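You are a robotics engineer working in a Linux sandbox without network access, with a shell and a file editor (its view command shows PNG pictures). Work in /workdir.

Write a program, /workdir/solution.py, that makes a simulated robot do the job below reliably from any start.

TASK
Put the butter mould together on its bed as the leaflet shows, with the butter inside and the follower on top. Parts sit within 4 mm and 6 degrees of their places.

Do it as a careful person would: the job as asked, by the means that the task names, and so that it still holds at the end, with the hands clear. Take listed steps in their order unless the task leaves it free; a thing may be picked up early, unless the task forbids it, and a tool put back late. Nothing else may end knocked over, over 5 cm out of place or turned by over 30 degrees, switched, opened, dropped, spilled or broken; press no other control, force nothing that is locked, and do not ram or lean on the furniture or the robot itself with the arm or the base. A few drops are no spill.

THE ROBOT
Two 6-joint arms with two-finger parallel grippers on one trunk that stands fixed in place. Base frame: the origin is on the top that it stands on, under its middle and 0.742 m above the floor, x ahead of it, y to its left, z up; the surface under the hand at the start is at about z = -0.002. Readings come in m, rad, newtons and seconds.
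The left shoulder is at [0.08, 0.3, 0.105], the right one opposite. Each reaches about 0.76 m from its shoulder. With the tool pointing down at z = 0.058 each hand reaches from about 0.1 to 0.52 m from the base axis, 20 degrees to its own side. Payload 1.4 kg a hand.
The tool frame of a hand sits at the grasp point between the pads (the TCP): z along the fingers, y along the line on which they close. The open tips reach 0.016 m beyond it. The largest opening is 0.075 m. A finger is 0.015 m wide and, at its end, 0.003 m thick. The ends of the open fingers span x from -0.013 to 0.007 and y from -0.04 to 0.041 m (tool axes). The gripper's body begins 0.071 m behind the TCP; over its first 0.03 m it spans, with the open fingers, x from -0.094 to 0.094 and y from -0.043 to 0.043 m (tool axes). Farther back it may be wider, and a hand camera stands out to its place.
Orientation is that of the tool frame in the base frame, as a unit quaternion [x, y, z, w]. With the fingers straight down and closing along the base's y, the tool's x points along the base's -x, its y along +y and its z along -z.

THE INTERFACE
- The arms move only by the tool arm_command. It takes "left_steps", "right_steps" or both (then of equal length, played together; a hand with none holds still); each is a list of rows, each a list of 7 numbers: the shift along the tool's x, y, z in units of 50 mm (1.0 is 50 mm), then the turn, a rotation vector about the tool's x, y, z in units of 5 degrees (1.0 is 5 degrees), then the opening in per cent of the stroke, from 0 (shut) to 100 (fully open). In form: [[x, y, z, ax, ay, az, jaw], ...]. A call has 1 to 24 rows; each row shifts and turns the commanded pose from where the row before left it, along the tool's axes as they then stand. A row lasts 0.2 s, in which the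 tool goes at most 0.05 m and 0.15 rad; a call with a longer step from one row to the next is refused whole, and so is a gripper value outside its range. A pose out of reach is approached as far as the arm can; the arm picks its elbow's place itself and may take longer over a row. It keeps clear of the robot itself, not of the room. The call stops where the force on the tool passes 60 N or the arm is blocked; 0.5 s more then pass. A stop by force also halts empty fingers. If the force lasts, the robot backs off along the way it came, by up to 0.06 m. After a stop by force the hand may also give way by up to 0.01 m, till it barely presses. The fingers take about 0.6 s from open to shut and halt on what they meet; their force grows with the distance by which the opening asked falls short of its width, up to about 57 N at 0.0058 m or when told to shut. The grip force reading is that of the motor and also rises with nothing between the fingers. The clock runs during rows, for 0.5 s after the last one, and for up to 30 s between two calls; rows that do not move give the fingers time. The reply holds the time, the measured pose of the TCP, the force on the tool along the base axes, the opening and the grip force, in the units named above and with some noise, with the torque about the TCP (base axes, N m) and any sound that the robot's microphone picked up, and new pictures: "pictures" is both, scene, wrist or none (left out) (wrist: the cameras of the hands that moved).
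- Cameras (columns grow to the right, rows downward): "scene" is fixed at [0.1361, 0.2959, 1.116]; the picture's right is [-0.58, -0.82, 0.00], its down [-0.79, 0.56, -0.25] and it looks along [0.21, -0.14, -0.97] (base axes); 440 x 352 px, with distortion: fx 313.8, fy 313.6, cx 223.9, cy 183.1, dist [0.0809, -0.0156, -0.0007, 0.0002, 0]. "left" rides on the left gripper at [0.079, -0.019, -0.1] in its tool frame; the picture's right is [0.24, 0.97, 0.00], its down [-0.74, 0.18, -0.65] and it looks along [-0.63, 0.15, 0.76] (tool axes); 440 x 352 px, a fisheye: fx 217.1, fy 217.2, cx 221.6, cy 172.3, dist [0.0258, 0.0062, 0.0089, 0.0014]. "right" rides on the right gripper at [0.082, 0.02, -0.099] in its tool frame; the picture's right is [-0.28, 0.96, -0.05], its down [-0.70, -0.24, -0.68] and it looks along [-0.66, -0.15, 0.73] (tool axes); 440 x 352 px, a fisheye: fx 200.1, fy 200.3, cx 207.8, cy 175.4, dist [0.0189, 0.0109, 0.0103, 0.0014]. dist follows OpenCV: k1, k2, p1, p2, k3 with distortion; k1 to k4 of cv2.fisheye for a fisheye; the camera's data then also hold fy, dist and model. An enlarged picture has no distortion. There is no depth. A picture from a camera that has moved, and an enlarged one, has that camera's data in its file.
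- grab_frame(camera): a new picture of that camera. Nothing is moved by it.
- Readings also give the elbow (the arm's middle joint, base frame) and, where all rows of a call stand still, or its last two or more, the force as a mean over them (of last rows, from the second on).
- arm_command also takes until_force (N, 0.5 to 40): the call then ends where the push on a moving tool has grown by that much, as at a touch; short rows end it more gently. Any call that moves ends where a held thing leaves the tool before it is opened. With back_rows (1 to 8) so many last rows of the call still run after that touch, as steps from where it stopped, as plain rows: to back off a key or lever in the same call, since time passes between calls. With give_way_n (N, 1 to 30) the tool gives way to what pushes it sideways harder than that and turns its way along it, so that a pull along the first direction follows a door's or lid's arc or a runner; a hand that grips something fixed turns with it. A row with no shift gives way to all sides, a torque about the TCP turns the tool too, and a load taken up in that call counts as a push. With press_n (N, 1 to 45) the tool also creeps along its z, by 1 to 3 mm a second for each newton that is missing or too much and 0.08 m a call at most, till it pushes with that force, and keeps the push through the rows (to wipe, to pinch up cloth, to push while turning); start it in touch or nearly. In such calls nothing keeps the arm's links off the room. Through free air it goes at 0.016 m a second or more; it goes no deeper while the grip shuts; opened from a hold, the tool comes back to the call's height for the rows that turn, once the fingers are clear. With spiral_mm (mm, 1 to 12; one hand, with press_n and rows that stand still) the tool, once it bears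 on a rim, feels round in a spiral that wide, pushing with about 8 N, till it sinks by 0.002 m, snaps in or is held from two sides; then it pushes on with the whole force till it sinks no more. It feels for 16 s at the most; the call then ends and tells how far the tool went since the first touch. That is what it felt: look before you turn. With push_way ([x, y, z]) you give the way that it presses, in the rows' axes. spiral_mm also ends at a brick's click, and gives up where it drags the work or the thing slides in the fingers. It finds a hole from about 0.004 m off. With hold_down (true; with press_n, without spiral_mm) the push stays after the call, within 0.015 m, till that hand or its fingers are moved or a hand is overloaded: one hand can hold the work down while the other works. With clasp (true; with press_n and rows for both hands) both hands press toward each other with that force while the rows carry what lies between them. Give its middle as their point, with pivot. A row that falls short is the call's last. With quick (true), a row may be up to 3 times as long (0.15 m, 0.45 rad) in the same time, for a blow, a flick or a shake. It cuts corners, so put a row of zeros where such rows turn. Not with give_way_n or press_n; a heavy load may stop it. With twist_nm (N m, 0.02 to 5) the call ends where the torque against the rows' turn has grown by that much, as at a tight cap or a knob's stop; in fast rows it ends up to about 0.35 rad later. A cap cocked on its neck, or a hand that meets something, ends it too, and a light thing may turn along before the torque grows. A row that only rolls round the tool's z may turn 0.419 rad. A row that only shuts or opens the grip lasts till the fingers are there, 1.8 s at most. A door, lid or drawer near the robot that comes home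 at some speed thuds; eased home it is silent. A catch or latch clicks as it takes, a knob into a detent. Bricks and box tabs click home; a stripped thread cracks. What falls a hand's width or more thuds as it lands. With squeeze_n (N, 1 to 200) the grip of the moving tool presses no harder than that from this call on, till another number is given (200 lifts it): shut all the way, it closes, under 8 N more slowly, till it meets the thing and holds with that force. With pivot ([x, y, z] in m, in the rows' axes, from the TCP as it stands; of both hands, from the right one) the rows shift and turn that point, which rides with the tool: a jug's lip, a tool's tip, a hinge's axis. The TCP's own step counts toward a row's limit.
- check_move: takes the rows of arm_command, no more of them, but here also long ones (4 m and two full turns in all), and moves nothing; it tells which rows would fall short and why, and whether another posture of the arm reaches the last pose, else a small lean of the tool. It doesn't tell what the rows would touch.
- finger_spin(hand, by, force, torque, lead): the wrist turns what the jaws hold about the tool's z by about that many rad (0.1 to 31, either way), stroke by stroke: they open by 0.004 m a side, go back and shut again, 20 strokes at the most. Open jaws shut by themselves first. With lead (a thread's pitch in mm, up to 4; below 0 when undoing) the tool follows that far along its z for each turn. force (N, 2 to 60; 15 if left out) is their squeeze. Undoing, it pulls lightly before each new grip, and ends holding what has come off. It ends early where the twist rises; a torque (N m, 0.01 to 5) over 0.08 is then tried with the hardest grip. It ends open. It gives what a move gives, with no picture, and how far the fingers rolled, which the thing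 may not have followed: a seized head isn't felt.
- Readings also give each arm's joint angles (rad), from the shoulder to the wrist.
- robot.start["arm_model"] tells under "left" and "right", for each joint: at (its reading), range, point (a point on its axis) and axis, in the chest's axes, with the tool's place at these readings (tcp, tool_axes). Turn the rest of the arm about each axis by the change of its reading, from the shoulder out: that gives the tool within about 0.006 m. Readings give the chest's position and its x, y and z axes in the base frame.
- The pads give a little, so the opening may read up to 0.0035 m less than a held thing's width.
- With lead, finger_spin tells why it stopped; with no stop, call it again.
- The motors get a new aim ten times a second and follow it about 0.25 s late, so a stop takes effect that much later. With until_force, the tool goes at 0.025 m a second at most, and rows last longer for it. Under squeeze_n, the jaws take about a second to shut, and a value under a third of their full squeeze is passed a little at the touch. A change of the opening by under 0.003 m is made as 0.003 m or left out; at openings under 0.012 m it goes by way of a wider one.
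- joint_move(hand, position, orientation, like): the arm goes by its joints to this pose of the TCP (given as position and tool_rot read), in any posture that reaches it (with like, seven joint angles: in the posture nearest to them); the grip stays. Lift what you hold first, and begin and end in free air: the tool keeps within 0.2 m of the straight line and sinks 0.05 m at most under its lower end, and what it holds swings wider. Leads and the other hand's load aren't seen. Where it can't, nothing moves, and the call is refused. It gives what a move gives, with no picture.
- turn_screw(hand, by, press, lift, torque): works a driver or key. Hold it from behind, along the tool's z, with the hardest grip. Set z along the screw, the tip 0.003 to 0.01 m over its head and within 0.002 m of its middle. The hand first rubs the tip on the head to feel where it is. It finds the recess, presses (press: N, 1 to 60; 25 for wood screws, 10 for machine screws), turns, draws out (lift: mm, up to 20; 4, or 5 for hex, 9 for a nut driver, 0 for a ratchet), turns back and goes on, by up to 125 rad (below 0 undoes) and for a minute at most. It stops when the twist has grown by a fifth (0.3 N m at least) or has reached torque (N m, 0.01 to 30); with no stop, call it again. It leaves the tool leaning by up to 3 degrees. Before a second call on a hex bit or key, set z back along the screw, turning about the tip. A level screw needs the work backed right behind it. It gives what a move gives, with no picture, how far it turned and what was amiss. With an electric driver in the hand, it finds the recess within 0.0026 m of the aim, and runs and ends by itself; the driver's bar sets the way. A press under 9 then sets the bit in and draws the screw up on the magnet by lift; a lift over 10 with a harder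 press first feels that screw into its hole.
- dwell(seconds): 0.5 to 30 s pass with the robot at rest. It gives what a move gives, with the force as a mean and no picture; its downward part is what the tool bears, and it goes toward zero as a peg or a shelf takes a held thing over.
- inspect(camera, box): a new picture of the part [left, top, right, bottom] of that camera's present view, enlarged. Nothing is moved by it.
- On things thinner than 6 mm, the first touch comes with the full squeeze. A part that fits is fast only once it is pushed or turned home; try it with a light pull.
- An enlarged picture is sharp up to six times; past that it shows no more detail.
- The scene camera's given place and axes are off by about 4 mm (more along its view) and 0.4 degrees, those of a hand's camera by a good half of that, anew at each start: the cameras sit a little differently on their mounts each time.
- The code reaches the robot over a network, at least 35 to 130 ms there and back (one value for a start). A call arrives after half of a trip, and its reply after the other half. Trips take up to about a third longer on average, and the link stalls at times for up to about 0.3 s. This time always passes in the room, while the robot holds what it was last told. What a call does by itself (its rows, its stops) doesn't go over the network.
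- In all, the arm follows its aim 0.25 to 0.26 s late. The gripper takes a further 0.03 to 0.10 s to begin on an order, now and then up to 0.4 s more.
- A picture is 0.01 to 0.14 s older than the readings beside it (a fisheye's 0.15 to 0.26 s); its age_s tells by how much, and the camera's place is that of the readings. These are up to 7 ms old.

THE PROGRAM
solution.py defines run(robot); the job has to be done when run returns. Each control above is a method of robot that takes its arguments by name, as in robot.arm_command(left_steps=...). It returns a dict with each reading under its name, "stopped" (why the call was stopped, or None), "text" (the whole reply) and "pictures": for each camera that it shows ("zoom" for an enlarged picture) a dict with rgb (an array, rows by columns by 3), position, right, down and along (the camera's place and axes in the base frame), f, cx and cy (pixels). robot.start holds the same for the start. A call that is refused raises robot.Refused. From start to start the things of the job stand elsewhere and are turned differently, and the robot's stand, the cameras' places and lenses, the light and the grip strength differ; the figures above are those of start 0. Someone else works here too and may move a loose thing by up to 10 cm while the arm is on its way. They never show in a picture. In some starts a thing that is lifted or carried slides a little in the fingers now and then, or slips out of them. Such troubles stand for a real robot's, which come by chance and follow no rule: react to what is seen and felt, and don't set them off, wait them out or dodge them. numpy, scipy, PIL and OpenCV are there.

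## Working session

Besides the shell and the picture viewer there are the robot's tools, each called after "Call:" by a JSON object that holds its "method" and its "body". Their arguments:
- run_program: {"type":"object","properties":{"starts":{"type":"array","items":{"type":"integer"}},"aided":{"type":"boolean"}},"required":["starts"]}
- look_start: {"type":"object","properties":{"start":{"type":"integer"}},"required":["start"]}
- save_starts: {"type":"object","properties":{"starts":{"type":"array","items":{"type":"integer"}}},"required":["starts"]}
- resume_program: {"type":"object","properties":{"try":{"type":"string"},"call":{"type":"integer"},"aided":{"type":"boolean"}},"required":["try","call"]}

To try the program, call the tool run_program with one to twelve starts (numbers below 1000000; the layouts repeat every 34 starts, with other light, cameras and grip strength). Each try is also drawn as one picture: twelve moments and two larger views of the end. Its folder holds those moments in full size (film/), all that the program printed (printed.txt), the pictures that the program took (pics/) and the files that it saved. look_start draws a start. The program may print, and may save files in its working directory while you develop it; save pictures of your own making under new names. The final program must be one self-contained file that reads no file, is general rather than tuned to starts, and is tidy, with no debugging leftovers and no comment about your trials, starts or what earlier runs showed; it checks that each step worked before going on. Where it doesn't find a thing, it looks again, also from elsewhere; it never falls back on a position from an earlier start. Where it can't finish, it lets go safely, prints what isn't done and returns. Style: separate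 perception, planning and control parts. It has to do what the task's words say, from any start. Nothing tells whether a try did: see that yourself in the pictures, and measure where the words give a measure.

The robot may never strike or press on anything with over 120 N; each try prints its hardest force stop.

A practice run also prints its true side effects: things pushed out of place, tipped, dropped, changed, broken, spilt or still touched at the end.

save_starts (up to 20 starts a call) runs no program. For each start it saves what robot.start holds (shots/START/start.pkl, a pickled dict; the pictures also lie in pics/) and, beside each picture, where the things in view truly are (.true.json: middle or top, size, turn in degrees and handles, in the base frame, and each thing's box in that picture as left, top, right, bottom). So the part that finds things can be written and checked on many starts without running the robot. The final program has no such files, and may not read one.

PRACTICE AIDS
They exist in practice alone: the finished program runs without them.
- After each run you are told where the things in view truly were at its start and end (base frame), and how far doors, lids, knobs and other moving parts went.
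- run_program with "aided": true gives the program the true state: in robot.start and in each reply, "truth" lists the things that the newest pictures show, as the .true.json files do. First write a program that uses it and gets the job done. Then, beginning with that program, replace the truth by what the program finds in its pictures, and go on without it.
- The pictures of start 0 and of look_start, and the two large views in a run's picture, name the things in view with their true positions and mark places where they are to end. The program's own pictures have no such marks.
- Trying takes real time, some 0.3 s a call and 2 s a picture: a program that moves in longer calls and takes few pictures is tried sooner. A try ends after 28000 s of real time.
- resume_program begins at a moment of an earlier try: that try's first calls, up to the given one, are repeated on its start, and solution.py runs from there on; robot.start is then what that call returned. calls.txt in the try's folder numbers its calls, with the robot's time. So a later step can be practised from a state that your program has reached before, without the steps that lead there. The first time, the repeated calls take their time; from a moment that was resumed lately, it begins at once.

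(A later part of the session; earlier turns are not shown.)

```bash
cd /workdir && cat src/j_job.py src/i_control.py
```

```text
# ======================================================================================
# The job
# ======================================================================================

class Hands:
    """What the two arms do together: look at things, and take, place and push them."""

    OVERVIEW = dict(right=[(0.2, -0.1, 1.3, 1.45, 0, 0), (0.45, -0.2, 1.25, 1.4, -0.55, 1.5)],
                    left=[(0.5, -0.1, 1.3, 1.45, 0, 0), (1.2, -0.25, 1.6, 1.4, 0.6, -1.85)])
    MORE_VIEWS = [("left", (-0.35, -0.1, 1.4, 1.4, 0.7, -1.15)), ("left", (0.5, -0.1, 1.4, 1.4, 0.6, -1.5)),
                  ("right", (0.9, -0.1, 1.35, 1.4, -0.6, 1.3)), ("left", (0.0, -0.2, 1.3, 1.2, 0.0, 0.0))]

    def __init__(self, robot):
        self.limbs = {hand: Limb(hand, robot.start) for hand in HANDS}
        self.arms = {limb: Arm(robot, limb, self.limbs) for limb in self.limbs.values()}
        self.cameras = Cameras(robot, self.limbs)
        self.scene = Scene(self.cameras)
        self.mould = Mould(self.scene)

    def other(self, limb):
        return next(other for other in self.arms if other is not limb)

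    def room(self, limb):
        other = self.other(limb)
        return Room(self.scene, limb, limb.held, Room(self.scene, other).bulk([other.posture], other.stance.opening, other.cargo))

    def travel(self, limb, posture):
        debug("travel", limb.hand, posture)
        self.arms[limb].travel(self.room(limb).path(posture, limb.stance.opening, limb.cargo), 0.8 if limb.held else 1.0)

    # ---- looking ----

    def survey(self):
        """The first look round, from high postures that are safe before anything is known."""
        scene, cameras = self.scene, self.cameras
        for hand, postures in self.OVERVIEW.items():
            self.arms[self.limbs[hand]].visit(postures)
            cameras.measure_mount(hand)
        points = area(scene.WORK_MIDDLE, scene.WORK_RADIUS, scene.level)
        pictures = [cameras.mosaic(name, points) for name in cameras.lenses]
        for hand, posture in self.MORE_VIEWS:
            self.arms[self.limbs[hand]].visit([posture])
            pictures.append(cameras.mosaic(hand, points))
            debug_save("survey", (scene, pictures), None)
            scene.survey(pictures)
            debug("survey", scene.missing(), scene.kit.scale)
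            if scene.holder and scene.of_kind("leaflet"):
                break
            pictures = pictures[-2:] + [cameras.mosaic("scene", points)]

    def explore(self):
        """Looks for what is missing, closely, where the table has not been seen well."""
        points, weights = self.scene.blind_spots()
        free = [limb for limb in self.arms if not limb.held]
        for limb in sorted(free, key=lambda limb: norm(points - limb.kin.foot) @ weights):
            posture, quality = self.room(limb).lookout(points, weights, 0.27, other_eye=self.cameras.fixed.local[:3, 3], inertia=0)
            weights = weights * (1 - 0.8 * quality)
            with contextlib.suppress(*MISHAPS):
                self.post(limb, posture)
        around = np.concatenate([points + step for step in 0.04 * np.vstack([np.eye(3), -np.eye(3)[:2]])])
        pictures = [self.cameras.mosaic(name, around) for name in ["scene"] + [limb.hand for limb in free]]
        debug_save("survey", (self.scene, pictures), self.scene.kit)
        self.scene.survey(pictures)
        debug("explored", self.scene.missing())

    def post(self, limb, posture):
        """Takes an empty hand to a posture from which it is to look."""
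        if norm(posture - limb.posture) > 0.01:
            self.travel(limb, posture)
        self.arms[limb].open(WIDEST)

    def watch(self, leg, postures, points):
        """Sends the idle arm out of the way, to where its camera sees the points."""
        idle, stance = self.other(leg.limb), self.other(leg.limb).stance
        taken = Room(self.scene, leg.limb).bulk(postures + [leg.limb.posture], WIDEST)
        self.post(idle, self.room(idle).lookout(points, np.ones(len(points)), 0.33, taken, self.cameras.fixed.local[:3, 3])[0])
        if idle.stance is not stance:
            self.scene.register(self.cameras.whole(idle.hand))

    def locate(self, part, limb, site=None, shifts=4, turns=3):
        doubt = level_doubt(part, (shifts, shifts, shifts / 2), turns)
        if part is limb.held:
            into = carry(inverse(part.local) @ inverse(PAD))
            askew = np.arccos(np.abs(part.local[1, :3]).max()) / DEG * (part.kind not in ("pin", "follower"))
            doubt = into @ spread((shifts, 0.7, shifts), (1 + askew / 2, 2 * turns, 1.5 + askew / 4)) @ into.T
        if not self.scene.locate(part, limb, doubt, site):
            raise Trouble("the %s is not where it was" % part.kind)

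    def examine(self, parts):
        """Looks at some parts from the best places that the hands can take; gives those that were not seen."""
        points = np.concatenate([apply(part.world, part.shape.corners[::5]) for part in parts])
        points = points[points[:, 2] >= np.median(points[:, 2])] + 0.004 * UP
        limbs = sorted(self.arms, key=lambda limb: norm(points.mean(0) - limb.kin.foot))
        for limb in limbs:
            with contextlib.suppress(*MISHAPS):
                self.post(limb, self.room(limb).lookout(points, np.ones(len(points)), 0.24, None, self.cameras.fixed.local[:3, 3], 0)[0])
        return [part for part in parts if not any(self.scene.locate(part, limb, level_doubt(part, shifts, 0.7 * shifts))
                                                  for limb, shifts in zip(limbs, (2.5, 5)))]

    # ---- handling ----

    def fetch(self, leg):
        """Picks a part up; False if it lies so far from where it was thought to that a new plan is needed."""
        part, limb = leg.part, leg.limb
        self.watch(leg, leg.postures(leg.spot.track) + leg.postures(self.mould.way_out(part)), apply(leg.spot.track[1], dots(part.shape)))
        if not self.grasp(leg):
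            return False
        lift = self.mould.way_out(part)
        limb.take(part)
        self.arms[limb].glide(lift[0] @ inverse(lift[1]) @ limb.tool, 5 * MM)
        self.locate(part, limb)
        return True

    def grasp(self, leg):
        """Closes in on a part, looking on the way, and shuts the fingers on it; False if it has moved too far."""
        part, limb, arm = leg.part, leg.limb, self.arms[leg.limb]
        planned, room = part.world @ leg.grip, Room(self.scene, limb, part)
        openings = np.minimum(leg.width + 2 * np.array([0.011, 0.007, FINGER_GAP]), WIDEST)
        self.travel(limb, limb.kin.solve(planned @ shift(z=-APPROACH)))
        arm.open(max(limb.stance.opening, openings[0]))
        for back, shifts, turns, within in ((0.028, 4, 3, 2 * MM), (0, 2, 2, 1.2 * MM)):
            self.locate(part, limb, shifts=shifts, turns=turns)
            tool = part.world @ leg.grip
            if size_of(twist_between(planned, tool), 0.05) > 0.012 or room.margin(limb.kin.solve(tool @ shift(z=-back))) < 0:
                return False
            arm.open(max(openings, key=lambda opening: min(room.clearance(limb.kin.solve(tool)[None], opening)[0][0], 0.004)))
            if not back and limb.stance.opening < leg.width + 2 * FINGER_GAP:
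                arm.glide(tool @ shift(z=-0.02), 0.7 * MM)
            arm.glide(tool @ shift(z=-back), within)
        if norm(arm.miss()[:3]) > 2 * MM:
            arm.relax()
        if part.kind in ("side", "end") and 0.8 < abs(leg.grip[1, 1]) < 0.995 and lean(part.world) < 15 * DEG:
            self.square_up(leg)
        arm.shut(5 if part.kind == "butter" else 200)
        if not -11 * MM < limb.stance.opening - leg.width < 3 * MM or limb.stance.opening < 3 * MM:
            raise Trouble("the fingers missed the %s" % part.kind)
        return True

    def square_up(self, leg):
        """Leans a board over on its foot till it is square to fingers that have come at it askew."""
        arm, part, closing = self.arms[leg.limb], leg.part, leg.grip[:3, 1]
        leaning, tips = part.local @ turn(x=np.arctan(closing[2] / closing[1])), apply(leg.grip, (0, 0, 0.01))
        arm.open(leg.width + 2 * MM)
        arm.glide(shift(*(apply(leaning, tips) - apply(part.local, tips))) @ part.local @ leg.grip @ shift(z=0.006), 2 * MM)
        part.local = leaning

    def deliver(self, leg):
        """Leads the held part along its track and lets it go there, unless it has shifted so that a new plan is needed."""
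        part, limb, arm, track = leg.part, leg.limb, self.arms[leg.limb], leg.spot.track
        self.watch(leg, leg.postures(track), apply(track[1], dots(part.shape)))
        if self.mould.entered(part)[0] is None:
            self.travel(limb, limb.kin.solve(track[0] @ inverse(part.local)))
        for _ in range(2):
            self.locate(part, limb, track[-1])
            if size_of(twist_between(leg.grip, inverse(part.local)), 0.06) > 6 * MM:
                return None
            if leg.relay:
                return self.take_over(leg.relay)
            arm.glide(track[0] @ inverse(part.local), 2 * MM)
            arm.glide(track[1] @ inverse(part.local), 1.2 * MM)
            self.locate(part, limb, track[-1], 1.5, 1)
            arm.glide(track[1] @ inverse(part.local), 1.0 * MM)
            through = all(arm.ease(where @ inverse(part.local)) for where in track[2:])
            arm.relax()
            self.scene.locate(part, limb, level_doubt(part, 1.5, 1.5))
            away, angle = self.mould.offset(part, track[-1])
            debug("placed", part.kind, through, away / MM, angle / DEG)
            if norm(away) < (6 if len(track) == 3 else 4 if through else 2.5) * MM and angle < 6 * DEG:
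                return self.release(limb)
            arm.glide(shift(*(track[0] - track[-1])[:3, 3]) @ track[-1] @ inverse(part.local))
        raise Trouble("the %s does not go in" % part.kind)

    def take_over(self, leg):
        """Takes a part out of the other hand."""
        giver = self.other(leg.limb)
        if self.grasp(leg):
            giver.let_go()
            leg.limb.take(leg.part)
            self.withdraw(giver)
            self.locate(leg.part, leg.limb)

    def withdraw(self, limb):
        self.arms[limb].open(limb.stance.opening + 2 * FINGER_GAP + 2 * MM)
        self.arms[limb].glide(limb.tool @ shift(z=-APPROACH))

    def release(self, limb):
        part = limb.held
        limb.let_go()
        self.withdraw(limb)
        seat = self.mould.entered(part)[0]
        if seat is not None and part.kind != "bar":
            part.local = min(seat @ self.scene.kit.symmetries(part.kind), key=lambda where: norm(twist_between(where, part.local)))
        self.locate(part, limb, shifts=3, turns=2)
        debug("released", part.kind, [(self.mould.offset(part, seat)[0] / MM, self.mould.offset(part, seat)[1] / DEG) for seat in [seat] if seat is not None])

    def push(self, leg):
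        """Pushes a part along a track with shut fingers."""
        part, limb, arm, track = leg.part, leg.limb, self.arms[leg.limb], leg.spot.track
        run_up = inverse(track[0]) @ part.local
        self.watch(leg, leg.postures(track) + leg.postures(track[:2]), apply(track[-1], dots(part.shape)))
        arm.shut(200)
        self.travel(limb, limb.kin.solve(track[0] @ leg.grip @ shift(z=-APPROACH)))
        self.locate(part, limb)
        if norm(twist_between(track[0] @ run_up, part.local)[:3]) > 6 * MM:
            return
        arm.glide(track[0] @ leg.grip, 1.5 * MM)
        all(arm.ease(where @ leg.grip) for where in track[2:])
        arm.relax()
        part.local = limb.tool @ inverse(leg.grip) @ blend(np.eye(4), run_up, -0.3)
        arm.glide(limb.tool @ inverse(leg.grip) @ inverse(run_up) @ leg.grip)
        arm.glide(limb.tool @ shift(z=-APPROACH))
        self.locate(part, limb)
        debug("pushed", md(twist_between(track[-1], part.local)))

    def back_off(self, limb):
        """Frees a hand from where a step broke off."""
        arm, part = self.arms[limb], limb.held
        arm.relax()
        arm.await_fingers()
        if part and not limb.still_holds():
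            limb.let_go()
            self.scene.lose(part)
        if limb.held:
            lift = self.mould.way_out(part)
            if gaps_between(self.room(limb).bodies, apply(limb.tool, limb.cargo)).min() < 0.01 or part.centre[2] < 0.05:
                arm.glide(lift[0] @ inverse(lift[1]) @ limb.tool)
            self.locate(part, limb, shifts=8, turns=10)
        elif self.room(limb).clearance(limb.posture[None], limb.stance.opening)[0][0] < 0.01:
            arm.open(limb.stance.opening + 2 * FINGER_GAP * (arm.jaw == 0))
            arm.glide(limb.tool @ shift(z=-APPROACH))


class Job:
    """Looks, plans and moves, one carry at a time, till every part has been seen in its seat."""

    MOST_STEPS, MOST_SETBACKS, MOST_LOOKS = 90, 8, 8

    def __init__(self, robot):
        self.hands = Hands(robot)
        self.scene, self.mould, self.planner = self.hands.scene, self.hands.mould, Planner(self.hands.scene)
        self.part, self.goals = None, []        # what is being handled, and where it is to go
        self.offers = 0                         # how often it has been taken there with the present grip
        self.block_place = None                 # where the pin holder belongs, if it had to be moved
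        self.looks, self.pushes, self.checked = 4, {}, False

    def run(self):
        try:
            self.hands.survey()
            for _ in range(self.MOST_STEPS) if self.scene.bed else ():
                if not self.attempt():
                    break
        except MISHAPS as trouble:
            print("Stopped: %s." % trouble)
        finally:
            self.finish()

    def attempt(self):
        """Does one step, or recovers from it; False when there is no more to do."""
        try:
            return self.step()
        except MISHAPS as trouble:
            debug("TROUBLE", trouble if isinstance(trouble, Trouble) else traceback.format_exc())
            self.planner.whim += 1
            self.recover()
            if self.planner.whim > self.MOST_SETBACKS:
                raise trouble
            return True

    def recover(self):
        for limb in self.hands.arms:
            limb.setbacks.append(limb.posture)
            with contextlib.suppress(*MISHAPS):
                self.hands.back_off(limb)
        if self.part in self.scene.bodies and not self.part.parent:
            self.check_on(self.part)
        self.looks = 3 * bool(self.scene.lost)

    def check_on(self, body):
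        if self.hands.examine([body]):
            self.scene.lose(body)
            self.looks = 3

    def step(self):
        if self.part and self.part.parent:
            return self.bring()
        self.part = None
        strays = [body for body in self.scene.bodies if body.misses > 1 and body.kind in Kit.MASSES]
        kind = next((kind for kind in self.mould.undone() if not self.past_mending(kind)), None)
        if strays and kind:
            self.check_on(strays[0])
        elif self.scene.missing() and (self.looks > 0 or kind and not self.waiting(kind)):
            if self.looks <= -self.MOST_LOOKS:
                return False
            self.looks -= 1
            self.hands.explore()
        elif kind:
            self.checked = False
            self.advance(kind)
        elif self.block_place is not None and self.scene.of_kind("block"):
            goals = [from_above(self.block_place)]
            if self.carry(self.planner.carry(self.scene.of_kind("block")[0], goals, True), goals):
                self.block_place = None
        elif not self.checked:
            self.checked = True
            self.hands.examine([part for part in self.scene.bodies if part.kind != "butter" and self.mould.entered(part)[0] is not None])
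        else:
            return False
        return True

    def waiting(self, kind):
        return [part for part in self.scene.of_kind(kind) if not self.mould.sits(part)]

    def past_mending(self, kind):
        """Tells whether parts are built in by later ones and have already been pushed in vain."""
        order = list(self.scene.kit.seats())
        later = [part for other in order[order.index(kind) + 1:] for part in self.scene.of_kind(other)]
        return any(map(self.mould.sits, later)) and all(self.pushes.get(part, 0) >= 2 for part in self.waiting(kind))

    def advance(self, kind):
        """Does one step toward filling the seats of one kind."""
        mould, planner = self.mould, self.planner
        parts = [part for part in self.waiting(kind) if mould.litters(part) and planner.whim < 3] or self.waiting(kind)
        for part in parts:
            seat, out = mould.entered(part)
            if seat is not None and self.pushes.get(part, 0) < 2 and (kind != "bar" or out < 37 * self.scene.kit.mm):
                self.part, self.pushes[part] = part, self.pushes.get(part, 0) + 1
                leg = planner.push_home(part)
                if leg:
                    debug("PUSH", kind, out / MM, leg.limb.hand, leg.cost)
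                    return self.hands.push(leg)
        leg = planner.cheapest([planner.carry(part, mould.ways_in(part)) for part in parts])
        cost = leg.cost if leg else np.inf
        for part in parts if cost > planner.DEAR else ():
            shove = planner.shove(part, cost)
            if shove:
                debug("SHOVE", kind, cost, shove.cost, shove.limb.hand, part.world, shove.spot.track[-1])
                self.part = part
                return self.hands.push(shove)
            clearing = planner.clearing(part, mould.ways_in(part), cost)
            if clearing:
                debug("CLEAR", kind, cost, clearing[0].part.kind)
                if clearing[0].part.kind == "block" and self.block_place is None:
                    self.block_place = clearing[0].part.local
                return self.carry(*clearing)
        self.part = parts[0]
        return self.carry(leg, leg and mould.ways_in(leg.part))

    def carry(self, leg, goals):
        if not leg:
            raise Trouble("the hands cannot get at what comes next")
        debug("LEG", leg.part.kind, leg.limb.hand, leg.cost, leg.grip, leg.part.world, leg.spot.track[-1])
        self.part, self.goals, self.offers = leg.part, goals, 0
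        return self.hands.fetch(leg) and self.bring()

    def bring(self):
        """Takes the held part toward its goals; where that keeps failing, it is set down for a new grip."""
        self.offers += 1
        leg = self.planner.carry(self.part, self.goals) if self.offers < 4 or self.mould.entered(self.part)[0] is not None else None
        leg = leg or self.set_down()
        debug("BRING", bool(leg.relay), leg.cost, leg.grip, leg.spot.track[-1])
        self.pushes.pop(self.part, None)
        self.hands.deliver(leg)
        if self.mould.entered(self.part)[0] is not None:
            self.planner.whim = 0
        return True

    def set_down(self):
        for rest in (self.scene.kit.rests(self.part.kind)[0], None):
            leg = self.planner.carry(self.part, self.planner.free_spots(self.part, rest=rest), True)
            if leg:
                return leg
        raise Trouble("there is no place to set the %s down" % self.part.kind)

    def finish(self):
        """Leaves the hands empty and clear, and tells what is not done."""
        for limb in self.hands.arms if self.scene.bed else ():
            with contextlib.suppress(*MISHAPS):
                if limb.held:
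                    self.hands.deliver(self.set_down())
                self.hands.back_off(limb)
        for limb in list(self.hands.arms) * 2 if self.scene.bed else ():
            with contextlib.suppress(*MISHAPS):
                self.hands.post(limb, np.array(self.hands.OVERVIEW[limb.hand][0]))
        undone = self.mould.undone() if self.scene.bed else list(self.scene.kit.seats())
        print("Not in place: %s." % ", ".join(undone) if undone else "The mould is put together.")


# ======================================================================================
# Control
# ======================================================================================

class Arm:
    """Moves one arm. The soft joints stop short of their aim, so the aim is set ahead by a lead."""

    ROW_UNITS = np.array([0.05] * 3 + [5 * DEG] * 3)
    MOST_LEAD = np.array([6 * MM, 6 * MM, 8 * MM] + [1.5 * DEG] * 3)
    STIFFNESS = np.array([80, 80, 80, 10, 10, 10])      # N m for a radian, of each joint
    FRICTION = np.array([0.2, 0.42, 0.33, 0.22, 0.25, 0.21]) * DEG      # how far short of its aim a joint stops

    def __init__(self, robot, limb, limbs):
        self.robot, self.limb, self.limbs = robot, limb, limbs
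        self.aim, self.jaw = limb.stance.read, 100.0
        self.rebase()

    def braced(self, q):
        """The aims with which the joints bear the held part in these postures."""
        if not self.limb.held:
            return q
        heights = self.limb.kin.forward(q[..., None, :] + 1e-4 * np.eye(7, 6))[..., 2, :] @ self.limb.held.local[:, 3]
        return q + 9.81 * self.limb.load * (heights[..., :6] - heights[..., 6:]) / 1e-4 / self.STIFFNESS

    def rebase(self):
        """Counts from where the tool has come to rest."""
        self.target, self.lead = self.limb.stance.read, np.zeros(6)

    def aim_for(self, q, coming_from):
        """The aim with which the free arm comes to rest in a posture."""
        return self.limb.kin.forward(self.braced(q) + self.FRICTION * np.tanh((q - coming_from) / (0.15 * DEG)))

    def settle(self, before):
        """Makes good the drift of the robot's own record of the aim, after a free move from the given aim."""
        self.rebase()
        likely = self.aim_for(*self.limb.kin.solve(np.array([self.target, self.target @ inverse(self.aim) @ before])))
        self.aim = blend(self.aim, likely, np.clip(size_of(twist_between(self.aim, likely)) / (5 * MM), 0.5, 1))

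    def play(self, aims, **options):
        kin = self.limb.kin
        aims = [aim if aim is self.aim else kin.forward(np.clip(kin.solve(aim), kin.LOW, kin.HIGH)) for aim in aims]
        for first in range(0, len(aims), 24):
            some = np.array([self.aim, *aims[first:first + 24]])
            rows = [[*map(float, step), self.jaw] for step in twist_between(some[:-1], some[1:]).round(9) / self.ROW_UNITS]
            try:
                reply = self.robot.arm_command(**{self.limb.hand + "_steps": rows}, **options)
            except self.robot.Refused as refusal:
                self.rebase()
                raise Trouble(str(refusal))
            for limb in self.limbs.values():
                limb.update(reply)
            fault = reply["stopped"] or "out of reach" in reply["text"] and "a pose was out of reach"
            self.aim = self.limb.reading(reply) if fault else some[-1]
            if fault:
                self.rebase()
                raise Trouble(fault)

    def sweep(self, postures, pace=1.0):
        """Runs through joint readings, with a soft start and end."""
        kin = self.limb.kin
        poses = kin.forward(np.clip(self.braced(postures), kin.LOW, kin.HIGH))
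        poses[0] = self.aim
        steps = twist_between(poses[:-1], poses[1:])
        clock = np.append(0, np.cumsum(np.maximum(norm(steps[:, :3]) / 0.04, norm(steps[:, 3:]) / 0.14) + 1e-9)) / pace
        count = int(clock[-1]) + 3
        speeds = np.minimum(np.minimum(np.arange(count) + 1, count - np.arange(count)), 3)
        places = np.interp(np.cumsum(speeds) / speeds.sum() * clock[-1], clock, np.arange(len(poses))) - 1e-9
        aims = [blend(poses[int(at)], poses[int(at) + 1], at % 1) for at in places]
        self.play(aims + aims[-1:])
        debug("swept", self.limb.hand, len(aims), md(twist_between(self.aim, self.limb.stance.read)))
        self.settle(aims[-3])

    def visit(self, postures):
        """Goes straight from one joint reading to the next."""
        stops = [self.limb.kin.solve(self.limb.stance.read)] + postures
        self.sweep(np.concatenate([np.linspace(a, b, 30) for a, b in zip(stops, stops[1:])]))

    def travel(self, path, pace=1.0):
        """Follows a planned path of true postures."""
        limb, kin = self.limb, self.limb.kin
        knots = np.linspace(0, len(path) - 1, 7).astype(int)
        offsets = kin.solve(np.array([limb.stance.read, *map(limb.reading_for, kin.forward(path[knots[1:]]))])) - path[knots]
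        self.sweep(path + np.transpose([np.interp(np.arange(len(path)), knots, column) for column in offsets.T]), pace)

    def miss(self):
        """From the reading to the target, along and about the world's axes."""
        read = self.limb.stance.read
        return np.append(self.target[:3, 3] - read[:3, 3], rotvec(self.target @ inverse(read)))

    def steer(self, target, tries, within, speed=0.008):
        self.target = target
        for _ in range(tries):
            plain = self.aim_for(*self.limb.kin.solve(np.array([target, self.limb.stance.read])))
            aim = pose(turn(*self.lead[3:])[:3, :3] @ plain[:3, :3], plain[:3, 3] + self.lead[:3])
            step = twist_between(self.aim, aim)
            count = int(max(norm(step[:3]) / speed, norm(step[3:]) / speed / 8)) + 1
            self.play([blend(self.aim, aim, (k + 1) / count) for k in range(count)] + [aim])
            miss = self.miss()
            self.lead = np.clip(self.lead + miss * np.clip(size_of(miss) / (3.5 * MM), 0.35, 1), -self.MOST_LEAD, self.MOST_LEAD)
            debug("steer", md(miss), md(self.lead))
            if size_of(miss) < within:
                break

    def glide(self, tool, within=np.inf):
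        """Goes straight to a true pose through free air."""
        self.steer(self.limb.reading_for(tool), 5, within, 0.012)
        debug("glide", md(self.miss()), md(self.lead), REC.last[self.limb.hand + "_wrist_force"])
        if norm(self.miss()[:3]) > within + 7 * MM:
            raise Trouble("the %s hand is held up" % self.limb.hand)

    def ease(self, tool, stride=0.008):
        """Leads the tool to a true pose through light touches; False where something stops it."""
        start, goal = self.target, self.limb.reading_for(tool)
        way = goal[:3, 3] - start[:3, 3]
        count = int(norm(way) / stride) + 1
        for k in range(1, count + 1):
            self.steer(blend(start, goal, k / count), 3 if k == count else 1, 1.0 * MM, 0.005)
            debug("ease", k, count, md(self.miss()), md(self.lead), REC.last[self.limb.hand + "_wrist_force"])
            if norm(self.miss()[:3]) > 5.5 * MM and not self.wiggle():
                return False
        return True

    def wiggle(self):
        """Rocks the tool while it goes on pushing; True if that has freed it."""
        way, aim = unit(self.miss()[:3]), self.aim
        rocks = []
        for k in range(14):
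            size = np.sin(np.pi * (k + 1) / 14)
            aside, about = (np.sin(k * rate + np.arange(3) * 2.1) * size for rate in (1.1, 0.75))
            rocks.append(shift(*np.cross(way, aside) * 6 * MM) @ aim @ turn(*about * 1.5 * DEG))
        self.play(rocks)
        debug("wiggle", md(self.miss()), REC.last[self.limb.hand + "_wrist_force"])
        return norm(self.miss()[:3]) < 4 * MM

    def relax(self):
        """Takes the push off whatever the tool touches."""
        self.lead = np.zeros(6)
        self.steer(self.limb.stance.read, 1, np.inf)

    def open(self, width):
        jaw = float(np.clip(100 * width / WIDEST, 0, 100))
        if abs(jaw - self.jaw) > 1:
            self.jaw = jaw
            self.play([self.aim])

    def shut(self, squeeze):
        self.jaw = 0.0
        self.play([self.aim] * 3, squeeze_n=squeeze)
        self.await_fingers()

    def await_fingers(self):
        for _ in range(8):
            before = self.limb.stance.opening
            self.play([self.aim])
            if before - self.limb.stance.opening < MM:
                break
        debug("shut", self.limb.stance.opening / MM, REC.last[self.limb.hand + "_finger_force"])
```

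```bash
cd /workdir && cat src/g_room.py && sed -n '/^class Fit/,$p' src/d_vision.py
```

```text
# ======================================================================================
# Planning
# ======================================================================================

WIDEST = 0.075


def shortfall(value, wanted):
    return (np.maximum(wanted - value, 0) / wanted) ** 2


class Room:
    """What one arm has to keep off: table, things, the robot itself, and what lies beyond the work."""

    HEED = 0.04
    BERTHS = dict(robot=0.003, leaflet=-0.015)

    def __init__(self, scene, limb, part=None, neighbour=None):
        self.limb, self.level = limb, scene.level
        self.bodies = [body for body in scene.bodies + scene.cameras.stand if body is not part]
        self.neighbour = neighbour
        self.shunned = [scene.cameras.stand[i] for i in (HANDS.index(limb.hand), 2)] + scene.of_kind("leaflet")
        work = np.concatenate([apply(body.world, body.shape.corners) for body in scene.bodies if body.kind != "leaflet"]
                              + [[other.kin.foot + (x, 0, 0) for x in (-0.05, 0.08)] for other in scene.cameras.limbs.values()])
        self.fence = ConvexHull(work[:, :2]).equations
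        self.back = scene.bed.local[:3, 1], (work @ scene.bed.local[:3, 1]).max()
        swing = np.arctan2(*(scene.bed.centre - limb.kin.foot)[1::-1])
        read = np.array([(swing, 0.3, 1.7, 1.0, 0, 0), (swing, 0.95, 0.65, 1.1, 0, 0)])      # folded and stretched
        true = limb.kin.solve(np.array([nudged(tool, limb.calibration.error(tool, limb.load)[0]) for tool in limb.kin.forward(read)]))
        self.offsets, self.slacks = read - true, self.slack(true)

    @staticmethod
    def slack(q):
        """How strongly the joint angles answer to a shift of the wrist."""
        return 1 / np.maximum(q[..., 2:3] - Kinematics.FORE_BEND, 0.15)

    def balls(self, q, opening, cargo=None):
        """Centres and radii of the balls that cover arm, hand and the points of a cargo, for many postures."""
        hand = self.limb.figure.hand_balls(opening)
        if cargo is not None:
            hand = np.vstack([hand, np.pad(cargo, ((0, 0), (0, 1)))])
        tools = self.limb.kin.forward(q)
        centres, radii = self.limb.figure.arm_balls(q)
        centres = np.concatenate([centres, hand[:, :3] @ tools[:, :3, :3].transpose(0, 2, 1) + tools[:, None, :3, 3]], 1)
        return np.float32(centres), np.float32(np.append(radii, hand[:, 3]))

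    def outside(self, points):
        return (points[..., :2] @ self.fence[:, :2].T + self.fence[:, 2]).max(-1)

    def clearance(self, q, opening, cargo=None):
        """For each posture the narrowest gap to anything, and a cost for nearing its foot or the leaflet, or leaving the work."""
        centres, radii = self.balls(q, opening, cargo)
        big = np.flatnonzero(radii > 0.013)
        hand = np.append(big[big >= 10], np.arange(10, len(radii), 6))
        own = (norm(centres[:, hand, None] - centres[:, None, :6]) - radii[hand, None] - radii[:6]).min((1, 2))
        gaps = np.minimum(centres[..., 2] - radii - self.level + 0.004, self.HEED)
        cramped = shortfall(gaps_between(self.shunned, centres[:, hand].reshape(-1, 3)).reshape(len(q), -1) - radii[hand], 0.03).max(1)
        for body in self.bodies:
            blocks = body.shape.blocks
            bounds = apply(body.world, list(itertools.product(*zip(blocks[..., 0].min(0), blocks[..., 1].max(0)))))
            berth, near = self.BERTHS.get(body.kind, 0), np.arange(len(radii)) > 0
            for axis in range(3):
                near = near & (np.abs(centres[..., axis] - bounds[:, axis].mean()) < np.ptp(bounds[:, axis]) / 2 + radii + berth + gaps)
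            found = gaps_to(blocks, np.float32(apply(inverse(body.world), centres[near])))
            gaps[near] = np.minimum(gaps[near], found - np.broadcast_to(radii, near.shape)[near] - berth)
        gap = np.minimum(gaps.min(1), own + 0.01)
        if self.neighbour:
            mine = np.append(np.arange(10), hand)
            apart = cdist(centres[:, mine].reshape(-1, 3), self.neighbour[0]) - self.neighbour[1]
            gap = np.minimum(gap, (apart.min(1).reshape(len(q), -1) - radii[mine]).min(1) - 0.015)
        centres, radii = centres[:, big], radii[big]
        out = np.minimum(self.outside(centres) + radii - 0.08, 0.27 + radii - centres[..., 2])
        out = np.maximum(out, 2 * (centres @ self.back[0] + radii - self.back[1] - 0.11))
        return gap, (np.maximum(out.max(1), 0) / 0.05) ** 2 + 3 * cramped

    def margin(self, q):
        """The angle left before a joint's limit, or before the wrist or the elbow goes slack."""
        share = np.minimum((self.slack(q) - self.slacks[0]) / (self.slacks[1] - self.slacks[0]), 2.5)
        q = q + self.offsets[0] + share * (self.offsets[1] - self.offsets[0])
        return np.minimum(self.limb.kin.margin(q), np.minimum(1.4 - np.abs(q[..., 4]), (q[..., 2] - 0.4) / 3))

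    def bulk(self, q, opening, cargo=None):
        """The room that this arm takes in the given postures, for its neighbour to keep off."""
        centres, radii = self.balls(np.array(q), opening, cargo)
        some = (radii > 0.013) | (np.arange(len(radii)) % 5 == 0)
        return centres[:, some].reshape(-1, 3), np.tile(np.maximum(radii[some], 0.015), len(q))

    def path(self, goal, opening, cargo=None):
        """Postures along a short and free way to the goal, bred from bent versions of the straight one."""
        start, random = self.limb.posture, np.random.default_rng(0)
        levers = np.array([0.35, 0.35, 0.3, 0.22, 0.17, 0.08])
        heed, lowness = (self.HEED, 0) if cargo is None else (0.028, 30)      # a part is carried low

        def postures(bends, count):
            share = (1 - np.cos(np.linspace(0, np.pi, count)))[:, None] / 2
            weights = 4 * share * (1 - share) * np.hstack([(1 - share) ** 3 * 2.5, 4 * share * (1 - share), share ** 3 * 2.5])
            return start + share * (goal - start) + weights @ bends

        def judge(bends, count):
            q = postures(bends, count)
            gap, out = (values.reshape(len(q), -1) for values in self.clearance(q.reshape(-1, 6), opening, cargo))
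            steps = norm(np.gradient(q, axis=1) * levers)
            ease = np.minimum(gap[:, [0, -1]].min(1, keepdims=True) - 0.002, 0.004)
            faults = np.maximum(ease - gap, 0) + 0.2 * np.maximum(min(self.margin(q[0, [0, -1]]).min() - 0.01, 0.03) - self.margin(q), 0)
            height = np.maximum(self.limb.kin.forward(q)[..., 2, 3] - 0.07, 0)
            return (steps * (1 + 25 * shortfall(gap, heed) + 3 * out + lowness * height) + 100 * faults).sum(1), faults.any(1)

        count = int(np.clip(norm((goal - start) * levers) / 0.018, 10, 32))
        lifts = [(0, 0, 0), (0, -0.06, 0), (0.25, 0.25, 0.25), (0.4, 0.4, 0.4)]
        lifts += [np.multiply(form, lift) for form in ((1, 0, 1), (1, 0.5, 1), (1, -0.3, 0), (0, -0.3, 1)) for lift in (0.05, 0.1, 0.2)]
        bends = np.array([np.outer(lift, (0, -1, -0.6, 0.6, 0, 0)) for lift in lifts])
        costs = judge(bends, count)[0]
        for width in (0.15, 0.15, 0.1, 0.1, 0.06, 0.06, 0.03) + (0.5, 0.3, 0.2, 0.1, 0.05) * 4:
            best = np.argsort(costs)[:4]
            fresh = np.repeat(bends[best], 6, 0) + random.normal(size=(24, 3, 6)) * random.random((24, 1, 1)) * width * 0.35 / levers
            bends, costs = np.vstack([bends[best], fresh]), np.append(costs[best], judge(fresh, count)[0])
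            if width <= 0.05 and not judge(bends[[costs.argmin()]], 3 * count)[1][0]:
                return postures(bends[costs.argmin()], 60)
        raise Trouble("no free way for the %s arm" % self.limb.hand)

    def lookout(self, points, weights, near, keep_off=None, other_eye=None, inertia=0.15):
        """A free posture from which the hand's camera sees much of the points, and how well it sees each."""
        limb, low, high = self.limb, (-1.7, -0.35, 0.9, -0.2, -1.1, -1.9), (1.7, 1.0, 2.4, 1.45, 1.1, 1.9)
        q = np.vstack([limb.posture, np.random.default_rng(len(limb.calibration.seen)).uniform(low, high, (6000, 6))])
        tools = limb.kin.forward(q)
        cameras = tools @ limb.figure.mount

        def sights(some):
            local = (points - some[:, None, :3, 3]) @ some[:, :3, :3]
            aim, far, above = unit(local), norm(local), some[:, None, 2, 3] - points[:, 2]
            seen = (aim[..., 2] > 0.7) & (aim[..., 1] < -0.02) & (aim[..., 1] > -0.62)
            return np.float32(seen * np.minimum(near / far, 1) ** 1.5 * np.clip(above / far / 0.6, 0, 1))

        quality = in_batches(sights, 200, cameras)
        worth = quality @ weights / weights.sum() - 0.02 * norm(q - q[0]) - 9 * (tools[:, 2, 3] < 0.14)
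        worth[0] += inertia or -1
        blocked = keep_off or self.neighbour
        rough = np.concatenate([limb.kin.chain(q)[0][:, 1:], tools[:, None, :3, 3], cameras[:, None, :3, 3]], 1)
        apart = in_batches(lambda some: (cdist(some, blocked[0]) - blocked[1]).min(1), 1000, rough.reshape(-1, 3))
        worth -= 9 * (apart.reshape(len(q), -1).min(1) < 0.08)
        best = np.argsort(-worth)[:250]
        neighbour, self.neighbour = self.neighbour, blocked
        gap, out = self.clearance(q[best], WIDEST)
        self.neighbour = neighbour
        worth[best] -= 20 * shortfall(gap, 0.035) + out
        best = best[np.argsort(-worth[best])[:16]]
        for i in best:
            eye = cameras[i, :3, 3]
            hidden = shaded(eye, points, *blocked) | (cast(self.bodies, eye, points - eye)[0] > 1.02)
            worth[i] -= (quality[i] * hidden) @ weights / weights.sum()
            quality[i] *= ~hidden
            if other_eye is not None:
                worth[i] -= 0.7 * shaded(other_eye, points, *self.bulk(q[[i]], WIDEST)) @ weights / weights.sum()
        choice = best[worth[best].argmax()]
        debug("lookout", limb.hand, choice, worth[choice], q[choice])
        return q[choice], quality[choice]


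def shaded(eye, points, centres, radii):
    """Tells for each point whether one of the balls lies between it and the eye."""
    along = np.clip(unit(points - eye) @ (centres - eye).T, 0, norm(points - eye)[:, None] - 0.03)
    return (norm(unit(points - eye)[:, None] * along[..., None] - (centres - eye)) < radii).any(1)
class Fit:
    """Moves free frames until the bodies' edges lie on the edges in the pictures.

    free maps each frame to the covariance of its present pose. The unknowns are counted in
    standard deviations, so that this prior knowledge weighs in as a plain sum of squares.
    """

    WEIGHT = 0.35

    def __init__(self, pictures, bodies, others, free):
        self.pictures, self.bodies, self.others = pictures, list(bodies), others
        self.frames = list(free)
        self.first = [frame.local for frame in self.frames]
        self.basis = np.zeros((6 * len(free), 6 * len(free)))
        for i, covariance in enumerate(free.values()):
            values, vectors = np.linalg.eigh(covariance)
            self.basis[6 * i:6 * i + 6, 6 * i:6 * i + 6] = vectors * np.sqrt(np.maximum(values, 0))
        self.basis = self.basis[:, np.abs(self.basis).max(0) > 1e-9]
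        self.state = np.zeros(self.basis.shape[1])
        self.stiffness = np.eye(len(self.state))

    def gather(self, gap, reach=None):
        self.outlines = [Outline(picture, self.bodies, self.others, gap) for picture in self.pictures]
        self.slopes = np.concatenate([outline.slopes(self.frames) for outline in self.outlines]) @ self.basis
        if reach is None:
            reach = int(np.clip(2.5 * np.percentile(norm(self.slopes), 85), 5, 45)) if len(self.slopes) else 5
        offsets, merits = zip(*[outline.search(reach) for outline in self.outlines])
        self.offsets, self.merits = np.concatenate(offsets).astype(np.float32), np.concatenate(merits).astype(np.float32)
        self.owner = np.concatenate([outline.owner for outline in self.outlines])
        self.gathered = self.state
        return reach

    def pulls(self, states, blur):
        misses = self.offsets.T[:, None] - ((states - self.gathered) @ self.slopes.T).astype(np.float32)
        return misses, self.merits.T[:, None] * np.exp(misses ** 2 * np.float32(-0.5 / blur ** 2))

    def scores(self, states, blur):
        return in_batches(lambda some: self.pulls(some, blur)[1].max(0).sum(1), 50, states) - 0.5 * (states ** 2).sum(1)

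    def descend(self, states, blur, rounds):
        size = len(self.state)
        squares = (self.slopes[:, :, None] * self.slopes[:, None]).reshape(-1, size * size)
        for _ in range(rounds):
            misses, weights = self.pulls(states, blur)
            weight = weights.max(0) * self.WEIGHT / min(blur, 2.0) ** 2
            miss = (weights ** 2 * misses).sum(0) / ((weights ** 2).sum(0) + 1e-12)
            stiffness = (weight @ squares).reshape(-1, size, size) + np.eye(size)
            states = states + np.linalg.solve(stiffness, ((weight * miss) @ self.slopes - states)[..., None])[..., 0]
        self.stiffness = stiffness[0]
        return states

    def adopt(self, state):
        self.state = state
        for frame, first, twist in zip(self.frames, self.first, (self.basis @ state).reshape(-1, 6)):
            frame.local = nudged(first, twist)

    def resume(self):
        """Goes on from where other fits have moved the frames to."""
        twists = np.concatenate([twist_between(first, frame.local) for first, frame in zip(self.first, self.frames)])
        self.adopt(np.linalg.lstsq(self.basis, twists, rcond=None)[0])
        return self

    def undo(self):
        self.adopt(0 * self.state)

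    def search(self, tries=400):
        """Looks through all poses that the prior allows."""
        blur = max(self.gather(6.0) / 6, 1.5)
        states = np.random.default_rng(0).normal(size=(tries, len(self.state))) * np.linspace(0.2, 1.2, tries)[:, None]
        states = np.vstack([self.state, states[np.argsort(-self.scores(states, blur))[:24]]])
        while blur > 1.1:
            states = self.descend(states, blur, 3)
            blur *= 0.65
        self.adopt(states[np.argmax(self.scores(states, 1.3))])
        return self

    def refine(self, blurs=(2.0, 1.0)):
        for blur in blurs:
            self.gather(3.0, 5)
            self.adopt(self.descend(self.descend(self.state[None], blur, 4), 0.8 * blur, 4)[0])
        return self

    def support(self, *bodies):
        """How well the edges of these bodies, or of all, were found (0 to 1), and how many points tell so."""
        merit = self.pulls(self.state[None], 1.0)[1].max(0)[0]
        if bodies:
            merit = merit[np.isin(self.owner, [self.bodies.index(body) for body in bodies])]
        return merit.sum() / max(len(merit), 1), len(merit)

    def covariance(self, frame):
        rows = self.basis[6 * self.frames.index(frame):][:6]
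        return rows @ np.linalg.inv(self.stiffness) @ rows.T
```

```bash
cd /workdir && cat src/b_shapes.py | sed -n '/^class Frame/,$p'; cat dev/lib.py | head -60; cat lg.sh sg.sh mk.sh; ls /tmp/*.pkl /tmp/*.py 2>/dev/null | head -30
```

```text
class Frame:
    """A pose that rides on another one, or stands in the world; doubt is its covariance."""

    def __init__(self, local=None, parent=None):
        self.local, self.parent = np.eye(4) if local is None else local, parent
        self.doubt = np.zeros((6, 6))

    @property
    def world(self):
        return self.local if self.parent is None else self.parent.world @ self.local

    def lineage(self):
        return [self] + (self.parent.lineage() if self.parent else [])

    def attach(self, parent):
        self.local = self.world if parent is None else inverse(parent.world) @ self.world
        self.parent = parent


class Body(Frame):
    """A shape at a pose; misses counts the looks in a row that have not shown it where it should be."""

    misses = 0

    def __init__(self, kind, shape, local=None, parent=None):
        super().__init__(local, parent)
        self.kind, self.shape = kind, shape

    @property
    def centre(self):
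        return apply(self.world, self.shape.centre)


def gaps_to(blocks, points):
    """The distance of each point from the nearest box; below zero inside."""
    beyond = np.abs(points[:, None] - np.float32(blocks.mean(2))) - np.float32(np.ptp(blocks, axis=2) / 2)
    outside = np.maximum(beyond, 0)
    inside = np.minimum(np.maximum(np.maximum(beyond[..., 0], beyond[..., 1]), beyond[..., 2]), 0)
    return (np.sqrt(np.einsum("pbi,pbi->pb", outside, outside)) + inside).min(1)


def dots(shape, spacing=0.025, upward=None):
    """A grid of points through each of a shape's blocks; it may have another spacing upward."""
    return np.concatenate([np.stack(np.meshgrid(*(np.linspace(low, high, int((high - low) / step) + 2) for (low, high), step
                                                  in zip(block, (spacing, spacing, upward or spacing)))), -1).reshape(-1, 3)
                           for block in shape.blocks])


def gaps_between(bodies, points):
    """The distance of each point from the nearest of the bodies."""
    return np.min([gaps_to(body.shape.blocks, apply(inverse(body.world), points)) for body in bodies], 0)
import sys,glob,pickle,json,time,os
sys.path.insert(0,'/workdir')
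for f in sorted(glob.glob('/workdir/src/*.py'))+['/workdir/dev/harness.py']: exec(compile(open(f).read(),f,'exec'))
from mont import mont
VERB+=os.environ.get('V','').split()
def draw(pic,bodies,others=(),k=2,gain=1.3,text=None):
    o=Outline(pic,bodies,others,2.0)
    im=cv2.resize(np.clip(pic.rgb*gain,0,255).astype(np.uint8),None,fx=k,fy=k,interpolation=cv2.INTER_CUBIC)
    cols=[(0,255,0),(0,255,255),(255,0,255),(255,255,255),(80,140,255),(255,0,0)]
    for p,i in zip(o.pixels,o.owner):
        x,y=np.rint((p+0.5)*k-0.5).astype(int); im[y,x]=cols[i%6]
        if k>1: im[y,x+1]=cols[i%6]
    if text: cv2.putText(im,text,(4,16),0,0.5,(255,255,0),1)
    return im
def saved(run,n,tag='look'): return restore(min(glob.glob('/workdir/runs/%s_start%s/%s_*'%(*run.split('_'),tag)),key=lambda f:abs(int(f[-8:-4])-int(n))))
def crop(p,b,others,k=3,size=420,text=None):
    im=np.pad(draw(p,[b],others,k),((size,size),(size,size),(0,0)));u=np.clip(np.int32(p.project(b.centre)*k),0,p.size*k)+size//2;im=im[u[1]:u[1]+size,u[0]:u[0]+size].copy()
    if text: cv2.putText(im,text,(4,16),0,0.5,(255,255,0),1)
    return im
#!/bin/bash
# lg.sh run_start : key events
for r in "$@"; do echo "== $r"; grep -E "^[0-9]+ [0-9]+ (survey|explored|TROUBLE|LOST|STOPPED|SOUND|SHOVE|CLEAR|PUSH|FAIL|END|TIME${X:+|$X})" runs/${r%_*}_start${r#*_}/log.txt | cut -c1-${W:-170}; done
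#!/bin/bash
# sg.sh run_start a b : log segment
r=$1; awk -v a=$2 -v b=$3 '$1>=a && $1<=b' runs/${r%_*}_start${r#*_}/log.txt | grep -vE "^[0-9]+ [0-9]+ (${H:-steer|swept|marks|travel|lookout|route|face})( |$)" | cut -d' ' -f1,3- | cut -c1-${W:-165}
#!/bin/bash
# usage: mk.sh '{"resume":"runs/../ck_0123.pkl","until":"end"}'
cd /workdir; echo "${1:-{\}}" > cfg.json; cat src/*.py dev/harness.py dev/main.py > solution.py; python -c "import ast;ast.parse(open('solution.py').read())"
/tmp/cal.pkl
/tmp/e.py
/tmp/f.py
/tmp/info.pkl
/tmp/j.py
/tmp/l.py
/tmp/l2.py
/tmp/l3.py
/tmp/l4.py
/tmp/lay.py
/tmp/pinref.pkl
/tmp/stat0.pkl
/tmp/stat1.pkl
/tmp/t.py
```

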